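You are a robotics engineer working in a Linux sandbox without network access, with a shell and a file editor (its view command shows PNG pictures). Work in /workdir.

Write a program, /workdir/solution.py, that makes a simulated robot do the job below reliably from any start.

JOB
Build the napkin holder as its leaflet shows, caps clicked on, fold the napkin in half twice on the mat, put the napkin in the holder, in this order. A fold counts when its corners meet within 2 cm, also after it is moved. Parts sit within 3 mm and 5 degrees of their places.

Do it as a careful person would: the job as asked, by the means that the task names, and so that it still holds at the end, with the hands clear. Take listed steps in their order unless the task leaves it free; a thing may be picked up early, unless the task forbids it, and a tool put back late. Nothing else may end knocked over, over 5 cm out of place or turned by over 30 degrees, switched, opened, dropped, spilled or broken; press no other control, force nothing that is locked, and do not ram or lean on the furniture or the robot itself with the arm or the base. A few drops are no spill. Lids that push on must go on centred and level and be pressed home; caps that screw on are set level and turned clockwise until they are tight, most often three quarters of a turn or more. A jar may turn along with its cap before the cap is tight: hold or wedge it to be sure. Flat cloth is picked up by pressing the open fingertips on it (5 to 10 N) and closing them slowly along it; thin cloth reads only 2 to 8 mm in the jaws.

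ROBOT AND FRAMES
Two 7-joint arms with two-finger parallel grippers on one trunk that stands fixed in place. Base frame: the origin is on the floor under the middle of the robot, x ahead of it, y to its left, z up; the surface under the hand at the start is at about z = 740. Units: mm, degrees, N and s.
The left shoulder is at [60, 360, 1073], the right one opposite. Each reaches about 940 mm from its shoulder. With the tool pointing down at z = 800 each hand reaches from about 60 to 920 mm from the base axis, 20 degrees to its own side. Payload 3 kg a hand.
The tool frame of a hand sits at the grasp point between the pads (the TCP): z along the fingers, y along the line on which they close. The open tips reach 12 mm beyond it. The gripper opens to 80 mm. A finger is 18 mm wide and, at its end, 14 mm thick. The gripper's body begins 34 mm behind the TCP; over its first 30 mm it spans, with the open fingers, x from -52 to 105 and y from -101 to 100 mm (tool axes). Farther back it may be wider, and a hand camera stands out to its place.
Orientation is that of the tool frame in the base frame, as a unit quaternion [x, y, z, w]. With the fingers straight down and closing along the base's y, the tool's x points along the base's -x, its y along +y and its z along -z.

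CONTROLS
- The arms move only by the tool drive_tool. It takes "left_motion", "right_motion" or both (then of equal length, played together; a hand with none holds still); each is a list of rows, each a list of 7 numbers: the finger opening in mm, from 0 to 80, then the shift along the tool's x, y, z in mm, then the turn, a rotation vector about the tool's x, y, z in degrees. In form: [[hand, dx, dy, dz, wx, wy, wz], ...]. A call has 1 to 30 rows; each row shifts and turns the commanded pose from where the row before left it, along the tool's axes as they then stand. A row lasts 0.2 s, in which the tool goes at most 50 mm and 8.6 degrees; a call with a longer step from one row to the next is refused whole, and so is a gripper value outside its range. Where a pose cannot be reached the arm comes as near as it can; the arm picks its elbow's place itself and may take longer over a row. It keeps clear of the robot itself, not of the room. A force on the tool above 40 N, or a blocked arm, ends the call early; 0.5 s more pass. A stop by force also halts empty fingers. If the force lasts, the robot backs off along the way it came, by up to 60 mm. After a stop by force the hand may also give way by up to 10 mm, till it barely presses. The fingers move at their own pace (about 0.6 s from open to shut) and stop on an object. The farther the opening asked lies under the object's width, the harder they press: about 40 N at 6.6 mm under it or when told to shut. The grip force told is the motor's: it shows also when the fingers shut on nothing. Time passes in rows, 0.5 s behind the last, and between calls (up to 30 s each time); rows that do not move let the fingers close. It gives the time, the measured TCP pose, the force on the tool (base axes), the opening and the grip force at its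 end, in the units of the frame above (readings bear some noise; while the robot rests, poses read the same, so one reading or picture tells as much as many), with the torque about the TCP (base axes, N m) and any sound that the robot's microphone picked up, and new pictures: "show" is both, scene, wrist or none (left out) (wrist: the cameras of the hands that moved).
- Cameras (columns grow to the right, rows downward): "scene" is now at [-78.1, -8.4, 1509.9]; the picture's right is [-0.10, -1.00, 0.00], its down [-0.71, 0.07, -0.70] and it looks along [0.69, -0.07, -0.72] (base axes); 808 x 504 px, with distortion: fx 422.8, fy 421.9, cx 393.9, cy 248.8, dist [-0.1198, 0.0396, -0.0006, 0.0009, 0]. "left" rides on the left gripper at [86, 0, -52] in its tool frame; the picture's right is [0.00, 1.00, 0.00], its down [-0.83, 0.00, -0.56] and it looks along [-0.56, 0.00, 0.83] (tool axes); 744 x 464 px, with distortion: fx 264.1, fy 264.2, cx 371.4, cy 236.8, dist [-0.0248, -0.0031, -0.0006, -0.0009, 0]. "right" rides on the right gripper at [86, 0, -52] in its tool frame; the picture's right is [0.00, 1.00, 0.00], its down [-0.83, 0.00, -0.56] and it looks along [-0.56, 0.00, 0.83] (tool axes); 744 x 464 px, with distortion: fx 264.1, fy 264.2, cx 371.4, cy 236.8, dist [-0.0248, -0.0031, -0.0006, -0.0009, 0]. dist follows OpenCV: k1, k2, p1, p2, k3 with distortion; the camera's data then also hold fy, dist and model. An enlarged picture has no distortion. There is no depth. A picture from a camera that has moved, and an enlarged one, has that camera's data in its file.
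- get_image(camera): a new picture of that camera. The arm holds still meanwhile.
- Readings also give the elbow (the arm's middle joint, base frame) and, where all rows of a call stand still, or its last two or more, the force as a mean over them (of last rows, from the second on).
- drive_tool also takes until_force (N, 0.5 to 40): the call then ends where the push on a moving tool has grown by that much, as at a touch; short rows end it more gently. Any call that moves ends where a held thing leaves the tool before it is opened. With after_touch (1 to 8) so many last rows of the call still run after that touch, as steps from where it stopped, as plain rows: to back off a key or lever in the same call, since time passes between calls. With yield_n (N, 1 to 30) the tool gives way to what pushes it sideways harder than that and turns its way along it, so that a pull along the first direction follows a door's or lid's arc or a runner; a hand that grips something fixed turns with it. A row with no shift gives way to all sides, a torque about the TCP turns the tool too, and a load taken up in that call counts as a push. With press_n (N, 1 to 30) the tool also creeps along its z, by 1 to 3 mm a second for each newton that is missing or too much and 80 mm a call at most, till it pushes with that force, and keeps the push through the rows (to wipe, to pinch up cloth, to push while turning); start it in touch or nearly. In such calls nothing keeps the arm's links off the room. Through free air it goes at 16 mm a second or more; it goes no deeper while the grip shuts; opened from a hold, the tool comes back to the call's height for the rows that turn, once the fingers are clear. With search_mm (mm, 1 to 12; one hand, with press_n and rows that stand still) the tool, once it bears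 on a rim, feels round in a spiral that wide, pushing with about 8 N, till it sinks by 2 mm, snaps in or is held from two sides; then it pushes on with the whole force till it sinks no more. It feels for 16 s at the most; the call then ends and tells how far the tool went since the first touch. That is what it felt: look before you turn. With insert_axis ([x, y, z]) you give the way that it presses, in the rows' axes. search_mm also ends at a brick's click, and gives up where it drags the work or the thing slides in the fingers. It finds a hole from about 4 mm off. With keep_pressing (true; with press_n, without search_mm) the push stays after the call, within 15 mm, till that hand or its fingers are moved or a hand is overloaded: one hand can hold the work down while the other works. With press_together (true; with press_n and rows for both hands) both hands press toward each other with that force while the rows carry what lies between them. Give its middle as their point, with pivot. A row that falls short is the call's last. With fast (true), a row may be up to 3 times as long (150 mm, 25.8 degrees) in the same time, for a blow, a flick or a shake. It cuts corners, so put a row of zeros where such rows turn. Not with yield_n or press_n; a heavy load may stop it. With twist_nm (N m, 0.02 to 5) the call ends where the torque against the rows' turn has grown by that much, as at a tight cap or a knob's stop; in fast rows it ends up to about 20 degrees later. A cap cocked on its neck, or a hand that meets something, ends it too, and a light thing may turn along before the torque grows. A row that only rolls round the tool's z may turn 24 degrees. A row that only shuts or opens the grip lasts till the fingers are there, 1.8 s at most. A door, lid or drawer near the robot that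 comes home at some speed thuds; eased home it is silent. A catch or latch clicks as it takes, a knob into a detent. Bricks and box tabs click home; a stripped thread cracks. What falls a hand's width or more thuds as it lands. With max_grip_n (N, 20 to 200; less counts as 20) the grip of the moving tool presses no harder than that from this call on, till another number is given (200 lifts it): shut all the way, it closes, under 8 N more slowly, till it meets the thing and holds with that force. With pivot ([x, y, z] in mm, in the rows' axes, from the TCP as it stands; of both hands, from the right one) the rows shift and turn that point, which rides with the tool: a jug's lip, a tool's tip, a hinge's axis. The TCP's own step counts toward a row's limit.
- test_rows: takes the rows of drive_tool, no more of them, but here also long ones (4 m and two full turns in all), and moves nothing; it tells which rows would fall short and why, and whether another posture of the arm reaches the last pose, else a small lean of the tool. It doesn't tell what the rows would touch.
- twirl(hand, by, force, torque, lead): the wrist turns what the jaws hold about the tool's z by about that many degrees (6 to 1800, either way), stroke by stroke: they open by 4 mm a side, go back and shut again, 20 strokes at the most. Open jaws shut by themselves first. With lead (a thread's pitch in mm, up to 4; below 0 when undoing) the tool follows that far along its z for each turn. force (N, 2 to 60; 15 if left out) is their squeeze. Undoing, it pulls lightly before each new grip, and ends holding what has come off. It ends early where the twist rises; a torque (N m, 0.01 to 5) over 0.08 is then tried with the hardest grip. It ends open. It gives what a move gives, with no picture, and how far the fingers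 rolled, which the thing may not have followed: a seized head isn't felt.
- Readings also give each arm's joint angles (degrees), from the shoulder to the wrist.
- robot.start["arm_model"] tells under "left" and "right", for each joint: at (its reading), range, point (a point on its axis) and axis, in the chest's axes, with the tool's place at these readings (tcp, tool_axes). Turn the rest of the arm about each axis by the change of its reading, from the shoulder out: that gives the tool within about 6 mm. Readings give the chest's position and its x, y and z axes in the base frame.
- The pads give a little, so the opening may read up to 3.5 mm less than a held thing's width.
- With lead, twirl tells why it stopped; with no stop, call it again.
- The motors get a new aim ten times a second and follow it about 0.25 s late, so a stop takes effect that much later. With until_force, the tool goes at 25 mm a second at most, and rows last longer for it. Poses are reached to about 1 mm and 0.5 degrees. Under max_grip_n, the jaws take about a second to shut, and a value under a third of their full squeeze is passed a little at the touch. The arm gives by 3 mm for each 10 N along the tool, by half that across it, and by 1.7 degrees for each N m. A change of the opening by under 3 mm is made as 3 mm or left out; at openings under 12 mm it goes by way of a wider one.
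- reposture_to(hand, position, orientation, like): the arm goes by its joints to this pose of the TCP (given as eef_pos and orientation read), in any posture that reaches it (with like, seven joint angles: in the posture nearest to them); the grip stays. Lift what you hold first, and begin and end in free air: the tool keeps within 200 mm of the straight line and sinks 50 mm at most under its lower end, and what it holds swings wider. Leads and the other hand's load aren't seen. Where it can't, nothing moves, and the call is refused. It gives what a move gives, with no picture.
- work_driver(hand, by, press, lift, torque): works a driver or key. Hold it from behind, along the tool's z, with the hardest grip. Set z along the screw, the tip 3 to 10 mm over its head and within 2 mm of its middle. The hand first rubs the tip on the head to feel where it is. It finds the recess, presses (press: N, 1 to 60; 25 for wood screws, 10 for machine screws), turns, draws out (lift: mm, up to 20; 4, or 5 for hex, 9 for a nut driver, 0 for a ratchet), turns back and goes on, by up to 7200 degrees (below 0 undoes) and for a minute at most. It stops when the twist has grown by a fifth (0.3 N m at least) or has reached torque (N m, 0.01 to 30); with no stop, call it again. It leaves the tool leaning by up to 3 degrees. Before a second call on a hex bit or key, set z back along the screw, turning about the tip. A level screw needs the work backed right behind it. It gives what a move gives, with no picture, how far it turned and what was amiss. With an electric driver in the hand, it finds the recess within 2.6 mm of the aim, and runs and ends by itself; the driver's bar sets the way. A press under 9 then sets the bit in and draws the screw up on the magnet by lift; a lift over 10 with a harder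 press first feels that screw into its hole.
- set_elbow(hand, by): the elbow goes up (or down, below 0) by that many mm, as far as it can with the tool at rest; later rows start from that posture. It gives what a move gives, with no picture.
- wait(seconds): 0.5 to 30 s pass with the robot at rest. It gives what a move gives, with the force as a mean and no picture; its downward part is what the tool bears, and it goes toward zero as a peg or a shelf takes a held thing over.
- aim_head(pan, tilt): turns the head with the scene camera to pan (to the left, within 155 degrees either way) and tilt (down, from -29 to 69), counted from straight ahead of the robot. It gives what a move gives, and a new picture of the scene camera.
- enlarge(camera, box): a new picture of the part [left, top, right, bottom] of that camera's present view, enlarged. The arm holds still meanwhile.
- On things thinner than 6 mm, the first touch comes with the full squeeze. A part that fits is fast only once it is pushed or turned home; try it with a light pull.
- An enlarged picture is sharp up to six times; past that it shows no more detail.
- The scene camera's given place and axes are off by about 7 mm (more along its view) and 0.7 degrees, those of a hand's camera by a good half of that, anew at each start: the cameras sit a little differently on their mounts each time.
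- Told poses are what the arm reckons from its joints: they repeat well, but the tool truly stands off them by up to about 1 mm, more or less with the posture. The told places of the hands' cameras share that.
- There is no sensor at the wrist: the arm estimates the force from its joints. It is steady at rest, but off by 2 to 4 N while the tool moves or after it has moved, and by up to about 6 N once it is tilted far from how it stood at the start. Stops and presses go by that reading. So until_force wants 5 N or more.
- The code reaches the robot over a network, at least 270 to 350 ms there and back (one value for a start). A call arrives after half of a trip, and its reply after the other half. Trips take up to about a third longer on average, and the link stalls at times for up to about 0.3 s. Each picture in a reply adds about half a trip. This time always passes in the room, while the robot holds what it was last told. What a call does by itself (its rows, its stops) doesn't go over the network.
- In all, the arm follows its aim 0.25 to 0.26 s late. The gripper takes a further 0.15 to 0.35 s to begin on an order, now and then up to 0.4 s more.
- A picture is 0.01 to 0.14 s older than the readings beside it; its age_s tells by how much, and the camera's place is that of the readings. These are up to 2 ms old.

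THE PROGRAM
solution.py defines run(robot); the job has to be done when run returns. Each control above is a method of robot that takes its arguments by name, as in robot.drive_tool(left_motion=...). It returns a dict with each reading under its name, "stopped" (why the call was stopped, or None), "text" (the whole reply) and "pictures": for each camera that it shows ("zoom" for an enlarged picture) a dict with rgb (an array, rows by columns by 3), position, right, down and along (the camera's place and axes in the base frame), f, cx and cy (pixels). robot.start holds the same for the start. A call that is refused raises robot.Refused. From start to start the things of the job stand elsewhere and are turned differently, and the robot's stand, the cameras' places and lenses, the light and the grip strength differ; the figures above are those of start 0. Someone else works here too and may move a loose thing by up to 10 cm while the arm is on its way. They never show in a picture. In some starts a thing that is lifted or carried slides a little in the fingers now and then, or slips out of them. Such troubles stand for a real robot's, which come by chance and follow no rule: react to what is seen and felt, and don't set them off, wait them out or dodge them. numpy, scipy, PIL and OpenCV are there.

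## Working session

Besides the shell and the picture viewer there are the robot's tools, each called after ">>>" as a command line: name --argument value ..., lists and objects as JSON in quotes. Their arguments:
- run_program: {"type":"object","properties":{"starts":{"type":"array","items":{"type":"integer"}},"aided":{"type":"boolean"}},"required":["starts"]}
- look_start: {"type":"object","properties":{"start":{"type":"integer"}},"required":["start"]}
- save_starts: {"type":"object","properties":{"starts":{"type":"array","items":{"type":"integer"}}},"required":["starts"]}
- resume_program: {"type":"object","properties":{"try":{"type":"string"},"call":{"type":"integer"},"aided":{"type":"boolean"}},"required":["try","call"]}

Start 0 reads:
time: 0.0
left_eef_pos: [589.6, 131.5, 1009.6]
left_orientation: [-0.001, 1.0, 0.0, 0.0]
left_contact_force: [0.0, 0.0, 0.0]
left_moment: [0.0, 0.0, 0.0]
left_width: 80.1
left_finger_force: 0.1
left_joint angles: [18.3, 8.6, 5.2, 117.1, -0.9, 54.3, 24.1]
left_elbow: [179.9, 312.7, 1373.0]
right_eef_pos: [408.9, -321.2, 1046.2]
right_orientation: [0.0, 1.0, 0.0, 0.0]
right_contact_force: [0.0, 0.0, 0.0]
right_moment: [0.0, 0.0, 0.0]
right_width: 80.1
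right_finger_force: 0.1
right_joint angles: [1.7, -34.1, 4.5, 155.1, 2.9, 58.9, 3.9]
right_elbow: [-49.2, -357.0, 1381.0]
chest position: [0.1, 0.1, 1073.1]
chest axes: [[1.0, 0.0004, 0.0], [-0.0004, 1.0, 0.0], [0.0, 0.0, 1.0]]
head pan, tilt: [-5.6, 45.9]
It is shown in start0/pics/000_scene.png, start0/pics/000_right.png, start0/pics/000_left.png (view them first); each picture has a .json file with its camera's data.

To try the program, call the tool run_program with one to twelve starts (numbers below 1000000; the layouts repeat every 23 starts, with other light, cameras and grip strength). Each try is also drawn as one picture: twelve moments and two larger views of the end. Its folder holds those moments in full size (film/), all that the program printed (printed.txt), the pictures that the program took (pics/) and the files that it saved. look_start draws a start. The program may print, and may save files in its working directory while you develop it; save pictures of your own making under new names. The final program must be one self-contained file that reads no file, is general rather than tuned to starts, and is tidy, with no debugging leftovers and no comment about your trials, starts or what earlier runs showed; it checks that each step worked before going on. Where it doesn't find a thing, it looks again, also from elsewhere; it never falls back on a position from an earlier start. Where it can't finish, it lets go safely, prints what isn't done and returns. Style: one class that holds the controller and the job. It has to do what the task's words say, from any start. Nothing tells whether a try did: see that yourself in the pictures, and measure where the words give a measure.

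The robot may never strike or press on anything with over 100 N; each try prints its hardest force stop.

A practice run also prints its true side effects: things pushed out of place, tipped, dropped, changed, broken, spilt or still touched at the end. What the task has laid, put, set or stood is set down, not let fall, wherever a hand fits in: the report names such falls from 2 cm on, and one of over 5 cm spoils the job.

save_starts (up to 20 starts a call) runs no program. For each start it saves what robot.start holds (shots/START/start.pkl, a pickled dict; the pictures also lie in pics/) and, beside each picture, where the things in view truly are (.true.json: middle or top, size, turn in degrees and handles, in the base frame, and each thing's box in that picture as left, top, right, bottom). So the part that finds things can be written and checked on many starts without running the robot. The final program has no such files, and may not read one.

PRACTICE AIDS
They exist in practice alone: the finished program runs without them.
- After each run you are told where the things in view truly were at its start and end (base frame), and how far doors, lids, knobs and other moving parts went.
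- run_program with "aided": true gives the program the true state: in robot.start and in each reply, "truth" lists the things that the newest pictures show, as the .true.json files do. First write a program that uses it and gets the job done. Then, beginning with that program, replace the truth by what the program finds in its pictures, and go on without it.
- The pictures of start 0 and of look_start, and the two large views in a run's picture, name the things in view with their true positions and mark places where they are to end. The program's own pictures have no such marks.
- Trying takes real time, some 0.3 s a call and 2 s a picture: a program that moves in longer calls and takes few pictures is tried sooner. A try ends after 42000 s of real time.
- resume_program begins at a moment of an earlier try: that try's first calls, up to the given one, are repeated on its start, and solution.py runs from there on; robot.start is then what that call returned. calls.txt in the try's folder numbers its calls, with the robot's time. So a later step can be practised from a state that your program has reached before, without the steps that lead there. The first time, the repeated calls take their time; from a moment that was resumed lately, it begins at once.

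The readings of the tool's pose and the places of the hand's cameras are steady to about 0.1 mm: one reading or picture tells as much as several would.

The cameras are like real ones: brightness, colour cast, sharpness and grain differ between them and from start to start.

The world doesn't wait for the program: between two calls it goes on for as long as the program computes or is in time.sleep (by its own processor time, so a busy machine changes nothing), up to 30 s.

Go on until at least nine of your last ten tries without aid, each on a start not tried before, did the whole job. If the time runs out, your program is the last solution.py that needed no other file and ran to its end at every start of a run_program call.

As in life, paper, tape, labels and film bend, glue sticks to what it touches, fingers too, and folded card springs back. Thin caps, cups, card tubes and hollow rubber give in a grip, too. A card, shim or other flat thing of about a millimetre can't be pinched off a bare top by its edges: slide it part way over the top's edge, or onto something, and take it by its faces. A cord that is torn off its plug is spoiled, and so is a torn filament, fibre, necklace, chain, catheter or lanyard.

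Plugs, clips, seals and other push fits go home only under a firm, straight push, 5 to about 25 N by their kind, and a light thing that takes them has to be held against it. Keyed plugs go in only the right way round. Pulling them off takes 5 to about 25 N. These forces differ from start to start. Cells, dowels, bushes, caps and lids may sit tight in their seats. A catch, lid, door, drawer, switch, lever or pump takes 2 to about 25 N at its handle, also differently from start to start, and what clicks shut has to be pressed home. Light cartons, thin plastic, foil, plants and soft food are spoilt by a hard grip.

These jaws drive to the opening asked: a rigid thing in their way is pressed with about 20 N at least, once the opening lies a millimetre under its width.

```bash
cd /workdir; ls -laR . | head -50; cat start0/pics/*.json
```

```text
.:
total 16
drwxr-xr-x  4 agent agent 4096 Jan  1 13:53 .
drwxr-xr-x 22 root  root  4096 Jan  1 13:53 ..
drwxr-xr-x  2 agent agent 4096 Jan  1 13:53 pics
drwxr-xr-x  3 agent agent 4096 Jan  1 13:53 start0

./pics:
total 8
drwxr-xr-x 2 agent agent 4096 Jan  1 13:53 .
drwxr-xr-x 4 agent agent 4096 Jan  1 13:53 ..

./start0:
total 12
drwxr-xr-x 3 agent agent 4096 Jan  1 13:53 .
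drwxr-xr-x 4 agent agent 4096 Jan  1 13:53 ..
drwxr-xr-x 2 agent agent 4096 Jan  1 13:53 pics

./start0/pics:
total 1444
drwxr-xr-x 2 agent agent   4096 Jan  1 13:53 .
drwxr-xr-x 3 agent agent   4096 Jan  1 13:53 ..
-rw-r--r-- 1 agent agent    273 Jan  1  1970 000_left.json
-rw-r--r-- 1 agent agent 528250 Jan  1  1970 000_left.png
-rw-r--r-- 1 agent agent    276 Jan  1  1970 000_right.json
-rw-r--r-- 1 agent agent 458752 Jan  1  1970 000_right.png
-rw-r--r-- 1 agent agent    275 Jan  1  1970 000_scene.json
-rw-r--r-- 1 agent agent 468788 Jan  1  1970 000_scene.png
{"position": [502.8, 132.4, 1061.3], "right": [-0.0011, 1.0, 0.0004], "down": [0.8265, 0.0007, 0.5629], "along": [0.5629, 0.001, -0.8265], "f": 264.1, "cx": 371.4, "cy": 236.8, "fy": 264.2, "dist": [-0.0248, -0.0031, -0.0006, -0.0009, 0], "model": "radial", "age_s": 0.086}{"position": [322.4, -320.9, 1097.4], "right": [-0.0001, 1.0, 0.0003], "down": [0.8265, -0.0001, 0.5629], "along": [0.5629, 0.0003, -0.8265], "f": 264.1, "cx": 371.4, "cy": 236.8, "fy": 264.2, "dist": [-0.0248, -0.0031, -0.0006, -0.0009, 0], "model": "radial", "age_s": 0.081}{"position": [-78.1, -8.4, 1509.9], "right": [-0.0971, -0.9953, 0.0], "down": [-0.7145, 0.0697, -0.6961], "along": [0.6928, -0.0676, -0.7179], "f": 422.8, "cx": 393.9, "cy": 248.8, "fy": 421.9, "dist": [-0.1198, 0.0396, -0.0006, 0.0009, 0], "model": "radial", "age_s": 0.102}
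```

View /workdir/start0/pics/000_scene.png

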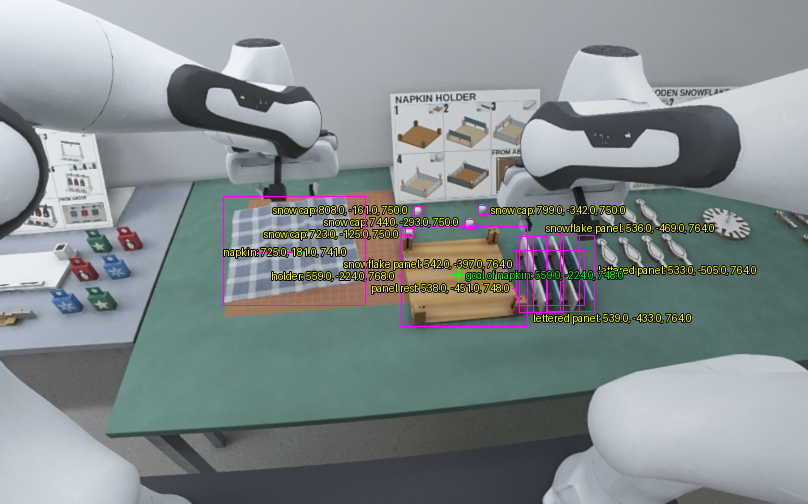

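View /workdir/start0/pics/000_left.png

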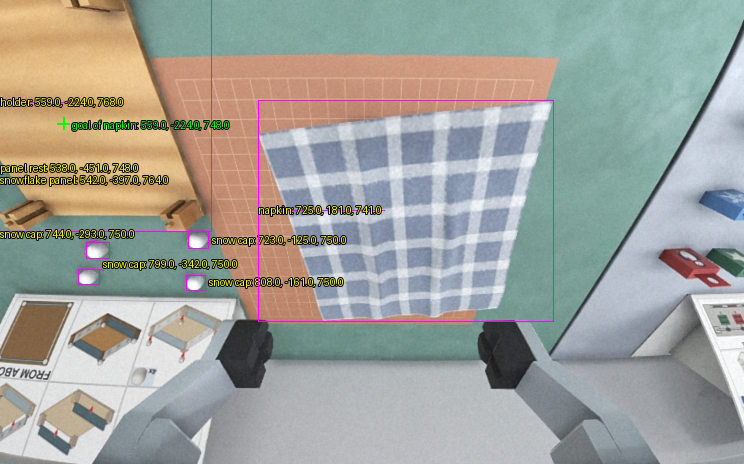

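View /workdir/start0/pics/000_right.png

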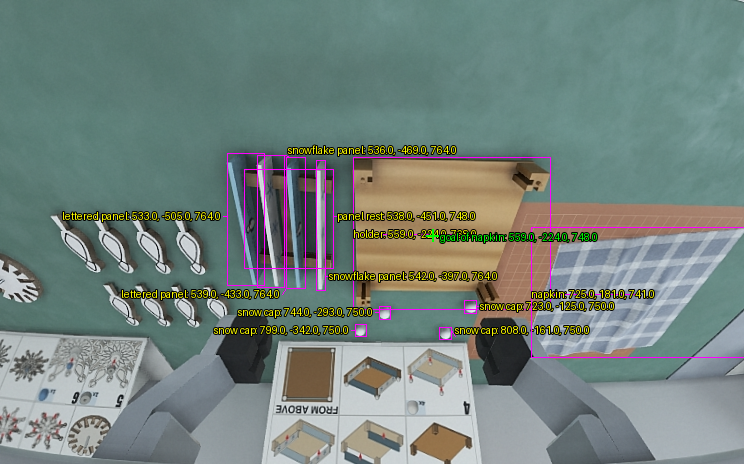

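>>> save_starts --starts '[0,1,2,3,4,5,6,7,8,9,10,11,12,13,14,15,16,17,18,19]'

```text
shots/0: start.pkl, pics/000_scene.true.json, pics/000_right.true.json, pics/000_left.true.json
shots/1: start.pkl, pics/000_scene.true.json, pics/000_right.true.json, pics/000_left.true.json
shots/2: start.pkl, pics/000_scene.true.json, pics/000_right.true.json, pics/000_left.true.json
shots/3: start.pkl, pics/000_scene.true.json, pics/000_right.true.json, pics/000_left.true.json
shots/4: start.pkl, pics/000_scene.true.json, pics/000_right.true.json, pics/000_left.true.json
shots/5: start.pkl, pics/000_scene.true.json, pics/000_right.true.json, pics/000_left.true.json
shots/6: start.pkl, pics/000_scene.true.json, pics/000_right.true.json, pics/000_left.true.json
shots/7: start.pkl, pics/000_scene.true.json, pics/000_right.true.json, pics/000_left.true.json
shots/8: start.pkl, pics/000_scene.true.json, pics/000_right.true.json, pics/000_left.true.json
shots/9: start.pkl, pics/000_scene.true.json, pics/000_right.true.json, pics/000_left.true.json
shots/10: start.pkl, pics/000_scene.true.json, pics/000_right.true.json, pics/000_left.true.json
shots/11: start.pkl, pics/000_scene.true.json, pics/000_right.true.json, pics/000_left.true.json
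shots/12: start.pkl, pics/000_scene.true.json, pics/000_right.true.json, pics/000_left.true.json
shots/13: start.pkl, pics/000_scene.true.json, pics/000_right.true.json, pics/000_left.true.json
shots/14: start.pkl, pics/000_scene.true.json, pics/000_right.true.json, pics/000_left.true.json
shots/15: start.pkl, pics/000_scene.true.json, pics/000_right.true.json, pics/000_left.true.json
shots/16: start.pkl, pics/000_scene.true.json, pics/000_right.true.json, pics/000_left.true.json
shots/17: start.pkl, pics/000_scene.true.json, pics/000_right.true.json, pics/000_left.true.json
shots/18: start.pkl, pics/000_scene.true.json, pics/000_right.true.json, pics/000_left.true.json
shots/19: start.pkl, pics/000_scene.true.json, pics/000_right.true.json, pics/000_left.true.json
```

```bash
cd /workdir; nproc; free -g; python3 -c "import cv2, scipy, numpy, sys; print(cv2.__version__, scipy.__version__, numpy.__version__, sys.version)"; pip list 2>/dev/null
```

```text
2
               total        used        free      shared  buff/cache   available
Mem:               3           0           3           0           0           3
Swap:              0           0           0
4.12.0 1.16.1 2.3.5 3.13.15 (main, Aug  5 2026, 12:25:43) [GCC 15.3.0]
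```

>>> save_starts --starts '[20,21,22,23,24,25]'

```text
shots/20: start.pkl, pics/000_scene.true.json, pics/000_right.true.json, pics/000_left.true.json
shots/21: start.pkl, pics/000_scene.true.json, pics/000_right.true.json, pics/000_left.true.json
shots/22: start.pkl, pics/000_scene.true.json, pics/000_right.true.json, pics/000_left.true.json
shots/23: start.pkl, pics/000_scene.true.json, pics/000_right.true.json, pics/000_left.true.json
shots/24: start.pkl, pics/000_scene.true.json, pics/000_right.true.json, pics/000_left.true.json
shots/25: start.pkl, pics/000_scene.true.json, pics/000_right.true.json, pics/000_left.true.json
```

```bash
cd /workdir; ls -R shots/0; cat shots/0/pics/000_scene.true.json; echo; python3 -c "
import pickle
d=pickle.load(open('shots/0/start.pkl','rb'))
for k,v in d.items():
    if k=='pictures':
        for c,p in v.items(): print(c,{a:(b if a!='rgb' else b.shape) for a,b in p.items()})
    else: print(k,repr(v))
"
```

```text
shots/0:
pics
start.pkl

shots/0/pics:
000_left.json
000_left.png
000_left.true.json
000_right.json
000_right.png
000_right.true.json
000_scene.json
000_scene.png
000_scene.true.json
{"time_s": 0.0, "things": [{"name": "holder", "centre": [559.0, -224.0, 768.0], "size": [246.0, 246.0, 56.0], "yaw": -90.0, "tilt": 0, "foot_top_z": [740.0, 796.0], "box": [401, 226, 527, 326]}, {"name": "snowflake panel", "centre": [542.0, -397.0, 764.0], "size": [206.0, 6.0, 39.0], "yaw": -5.0, "tilt": 0, "foot_top_z": [744.0, 783.0], "box": [519, 236, 547, 312]}, {"name": "lettered panel", "centre": [539.0, -433.0, 764.0], "size": [206.0, 6.0, 39.0], "yaw": -5.0, "tilt": 0, "foot_top_z": [744.0, 783.0], "box": [533, 235, 563, 312]}, {"name": "snowflake panel", "centre": [536.0, -469.0, 764.0], "size": [206.0, 6.0, 39.0], "yaw":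 -5.0, "tilt": 0, "foot_top_z": [744.0, 783.0], "box": [546, 235, 579, 311]}, {"name": "lettered panel", "centre": [533.0, -505.0, 764.0], "size": [206.0, 6.0, 39.0], "yaw": -5.0, "tilt": 0, "foot_top_z": [744.0, 783.0], "box": [560, 235, 594, 311]}, {"name": "snow cap", "centre": [799.0, -342.0, 750.0], "size": [22.0, 22.0, 20.0], "yaw": -120.0, "tilt": 0, "foot_top_z": [740.0, 760.0], "box": [478, 205, 487, 214]}, {"name": "snow cap", "centre": [808.0, -161.0, 750.0], "size": [22.0, 22.0, 20.0], "yaw": -72.0, "tilt": 0, "foot_top_z": [740.0, 760.0], "box": [414, 206, 422, 215]}, {"name": "snow cap", "centre": [744.0, -293.0, 750.0], "size": [22.0, 22.0, 20.0], "yaw": -70.0, "tilt": 0, "foot_top_z": [740.0, 760.0], "box": [465, 219, 474, 228]}, {"name": "snow cap", "centre": [723.0, -125.0, 750.0], "size": [22.0, 22.0, 20.0], "yaw": 54.0, "tilt": 0, "foot_top_z": [740.0, 760.0], "box": [405, 228, 413, 236]}, {"name": "napkin", "centre": [725.0, 181.0, 741.0], "corners": [[540.0, 328.0, 741.0], [576.0, -4.0, 741.0], [910.0, 40.0, 741.0], [874.0, 356.0, 741.0]], "top_z": 751.0, "own_corners": [[540.0, 328.0, 741.0], [576.0, -4.0, 741.0], [910.0, 40.0, 741.0], [874.0, 356.0, 741.0]], "lies_open": 0.98, "box": [223, 196, 365, 305]}, {"name": "mat", "top": [710.0, 110.0, 740.0], "size": [410.0, 410.0], "yaw": 90.0}, {"name": "holder", "top": [559.0, -224.0, 748.0], "size": [206.0, 206.0], "yaw": 90.0}, {"name": "panel rest", "centre": [538.0, -451.0, 748.0], "size": [136.0, 160.0, 16.0], "yaw": -95.0, "tilt": 0, "foot_top_z": [740.0, 756.0], "box": [516, 250, 584, 305]}]}
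stopped None
text 'time: 0.0\nleft_eef_pos: [589.6, 131.5, 1009.6]\nleft_orientation: [-0.001, 1.0, 0.0, 0.0]\nleft_contact_force: [0.0, 0.0, 0.0]\nleft_moment: [0.0, 0.0, 0.0]\nleft_width: 80.1\nleft_finger_force: 0.1\nleft_joint angles: [18.3, 8.6, 5.2, 117.1, -0.9, 54.3, 24.1]\nleft_elbow: [179.9, 312.7, 1373.0]\nright_eef_pos: [408.9, -321.2, 1046.2]\nright_orientation: [0.0, 1.0, 0.0, 0.0]\nright_contact_force: [0.0, 0.0, 0.0]\nright_moment: [0.0, 0.0, 0.0]\nright_width: 80.1\nright_finger_force: 0.1\nright_joint angles: [1.7, -34.1, 4.5, 155.1, 2.9, 58.9, 3.9]\nright_elbow: [-49.2, -357.0, 1381.0]\nchest position: [0.1, 0.1, 1073.1]\nchest axes: [[1.0, 0.0004, 0.0], [-0.0004, 1.0, 0.0], [0.0, 0.0, 1.0]]\nhead pan, tilt: [-5.6, 45.9]'
time 0.0
left_eef_pos [589.6, 131.5, 1009.6]
left_orientation [-0.001, 1.0, 0.0, 0.0]
left_contact_force [0.0, 0.0, 0.0]
left_moment [0.0, 0.0, 0.0]
left_width 80.1
left_finger_force 0.1
left_joint angles [18.3, 8.6, 5.2, 117.1, -0.9, 54.3, 24.1]
left_elbow [179.9, 312.7, 1373.0]
right_eef_pos [408.9, -321.2, 1046.2]
right_orientation [0.0, 1.0, 0.0, 0.0]
right_contact_force [0.0, 0.0, 0.0]
right_moment [0.0, 0.0, 0.0]
right_width 80.1
right_finger_force 0.1
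right_joint angles [1.7, -34.1, 4.5, 155.1, 2.9, 58.9, 3.9]
right_elbow [-49.2, -357.0, 1381.0]
chest position [0.1, 0.1, 1073.1]
chest axes [[1.0, 0.0004, 0.0], [-0.0004, 1.0, 0.0], [0.0, 0.0, 1.0]]
head pan, tilt [-5.6, 45.9]
scene {'position': array([ -78.1,   -8.4, 1509.9]), 'right': array([-0.0971, -0.9953,  0.    ]), 'down': array([-0.7145,  0.0697, -0.6961]), 'along': array([ 0.6928, -0.0676, -0.7179]), 'f': 422.8, 'cx': 393.9, 'cy': 248.8, 'fy': 421.9, 'dist': array([-0.1198,  0.0396, -0.0006,  0.0009,  0.    ]), 'model': 'radial', 'age_s': 0.102, 'rgb': (504, 808, 3)}
right {'position': array([ 322.4, -320.9, 1097.4]), 'right': array([-1.e-04,  1.e+00,  3.e-04]), 'down': array([ 8.265e-01, -1.000e-04,  5.629e-01]), 'along': array([ 5.629e-01,  3.000e-04, -8.265e-01]), 'f': 264.1, 'cx': 371.4, 'cy': 236.8, 'fy': 264.2, 'dist': array([-0.0248, -0.0031, -0.0006, -0.0009,  0.    ]), 'model': 'radial', 'age_s': 0.081, 'rgb': (464, 744, 3)}
left {'position': array([ 502.8,  132.4, 1061.3]), 'right': array([-1.1e-03,  1.0e+00,  4.0e-04]), 'down': array([8.265e-01, 7.000e-04, 5.629e-01]), 'along': array([ 0.5629,  0.001 , -0.8265]), 'f': 264.1, 'cx': 371.4, 'cy': 236.8, 'fy': 264.2, 'dist': array([-0.0248, -0.0031, -0.0006, -0.0009,  0.    ]), 'model': 'radial', 'age_s': 0.086, 'rgb': (464, 744, 3)}
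arm_model {'left': {'at': [18.29, 8.61, 5.23, 117.07, -0.95, 54.34, 24.07], 'range': [[-164.0, 164.0], [-99.0, 99.0], [-164.0, 164.0], [6.0, 174.0], [-164.0, 164.0], [-33.0, 179.0], [-209.0, 119.0]], 'point': [[60.0, 360.0, 0.0], [60.0, 360.0, 0.0], [104.9, 345.2, 312.4], [179.7, 312.5, 300.1], [509.2, 167.1, 143.4], [509.2, 167.1, 143.4], [589.6, 131.3, 36.5]], 'axis': [[0.0, 0.0, -1.0], [0.3139, 0.9495, 0.0], [-0.1421, 0.047, -0.9887], [0.3982, 0.9172, -0.0137], [-0.7423, 0.331, 0.5827], [0.4071, 0.9134, -0.0002], [-0.0002, 0.0003, 1.0]], 'slides': [False, False, False, False, False, False, False], 'tcp': [589.6, 131.2, -63.5], 'tool_axes': [[-1.0, -0.0007, -0.0002], [-0.0007, 1.0, -0.0003], [0.0002, -0.0003, -1.0]]}, 'right': {'at': [1.72, -34.11, 4.46, 155.13, 2.91, 58.93, 3.94], 'range': [[-164.0, 164.0], [-99.0, 99.0], [-164.0, 164.0], [6.0, 174.0], [-164.0, 164.0], [-33.0, 179.0], [-209.0, 119.0]], 'point': [[60.0, -360.0, 0.0], [60.0, -360.0, 0.0], [-117.1, -365.3, 261.6], [-49.2, -356.9, 307.8], [321.0, -327.3, 180.2], [321.0, -327.3, 180.2], [408.8, -321.3, 73.1]], 'axis': [[0.0, 0.0, 1.0], [-0.03, 0.9996, 0.0], [-0.5605, -0.0168, 0.828], [-0.0943, 0.9946, -0.0436], [0.8545, 0.0584, -0.5161], [-0.0682, 0.9977, -0.0001], [-0.0001, -0.0001, -1.0]], 'slides': [False, False, False, False, False, False, False], 'tcp': [408.8, -321.4, -26.9], 'tool_axes': [[-1.0, 0.0004, 0.0001], [0.0004, 1.0, -0.0001], [-0.0001, -0.0001, -1.0]]}}
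```

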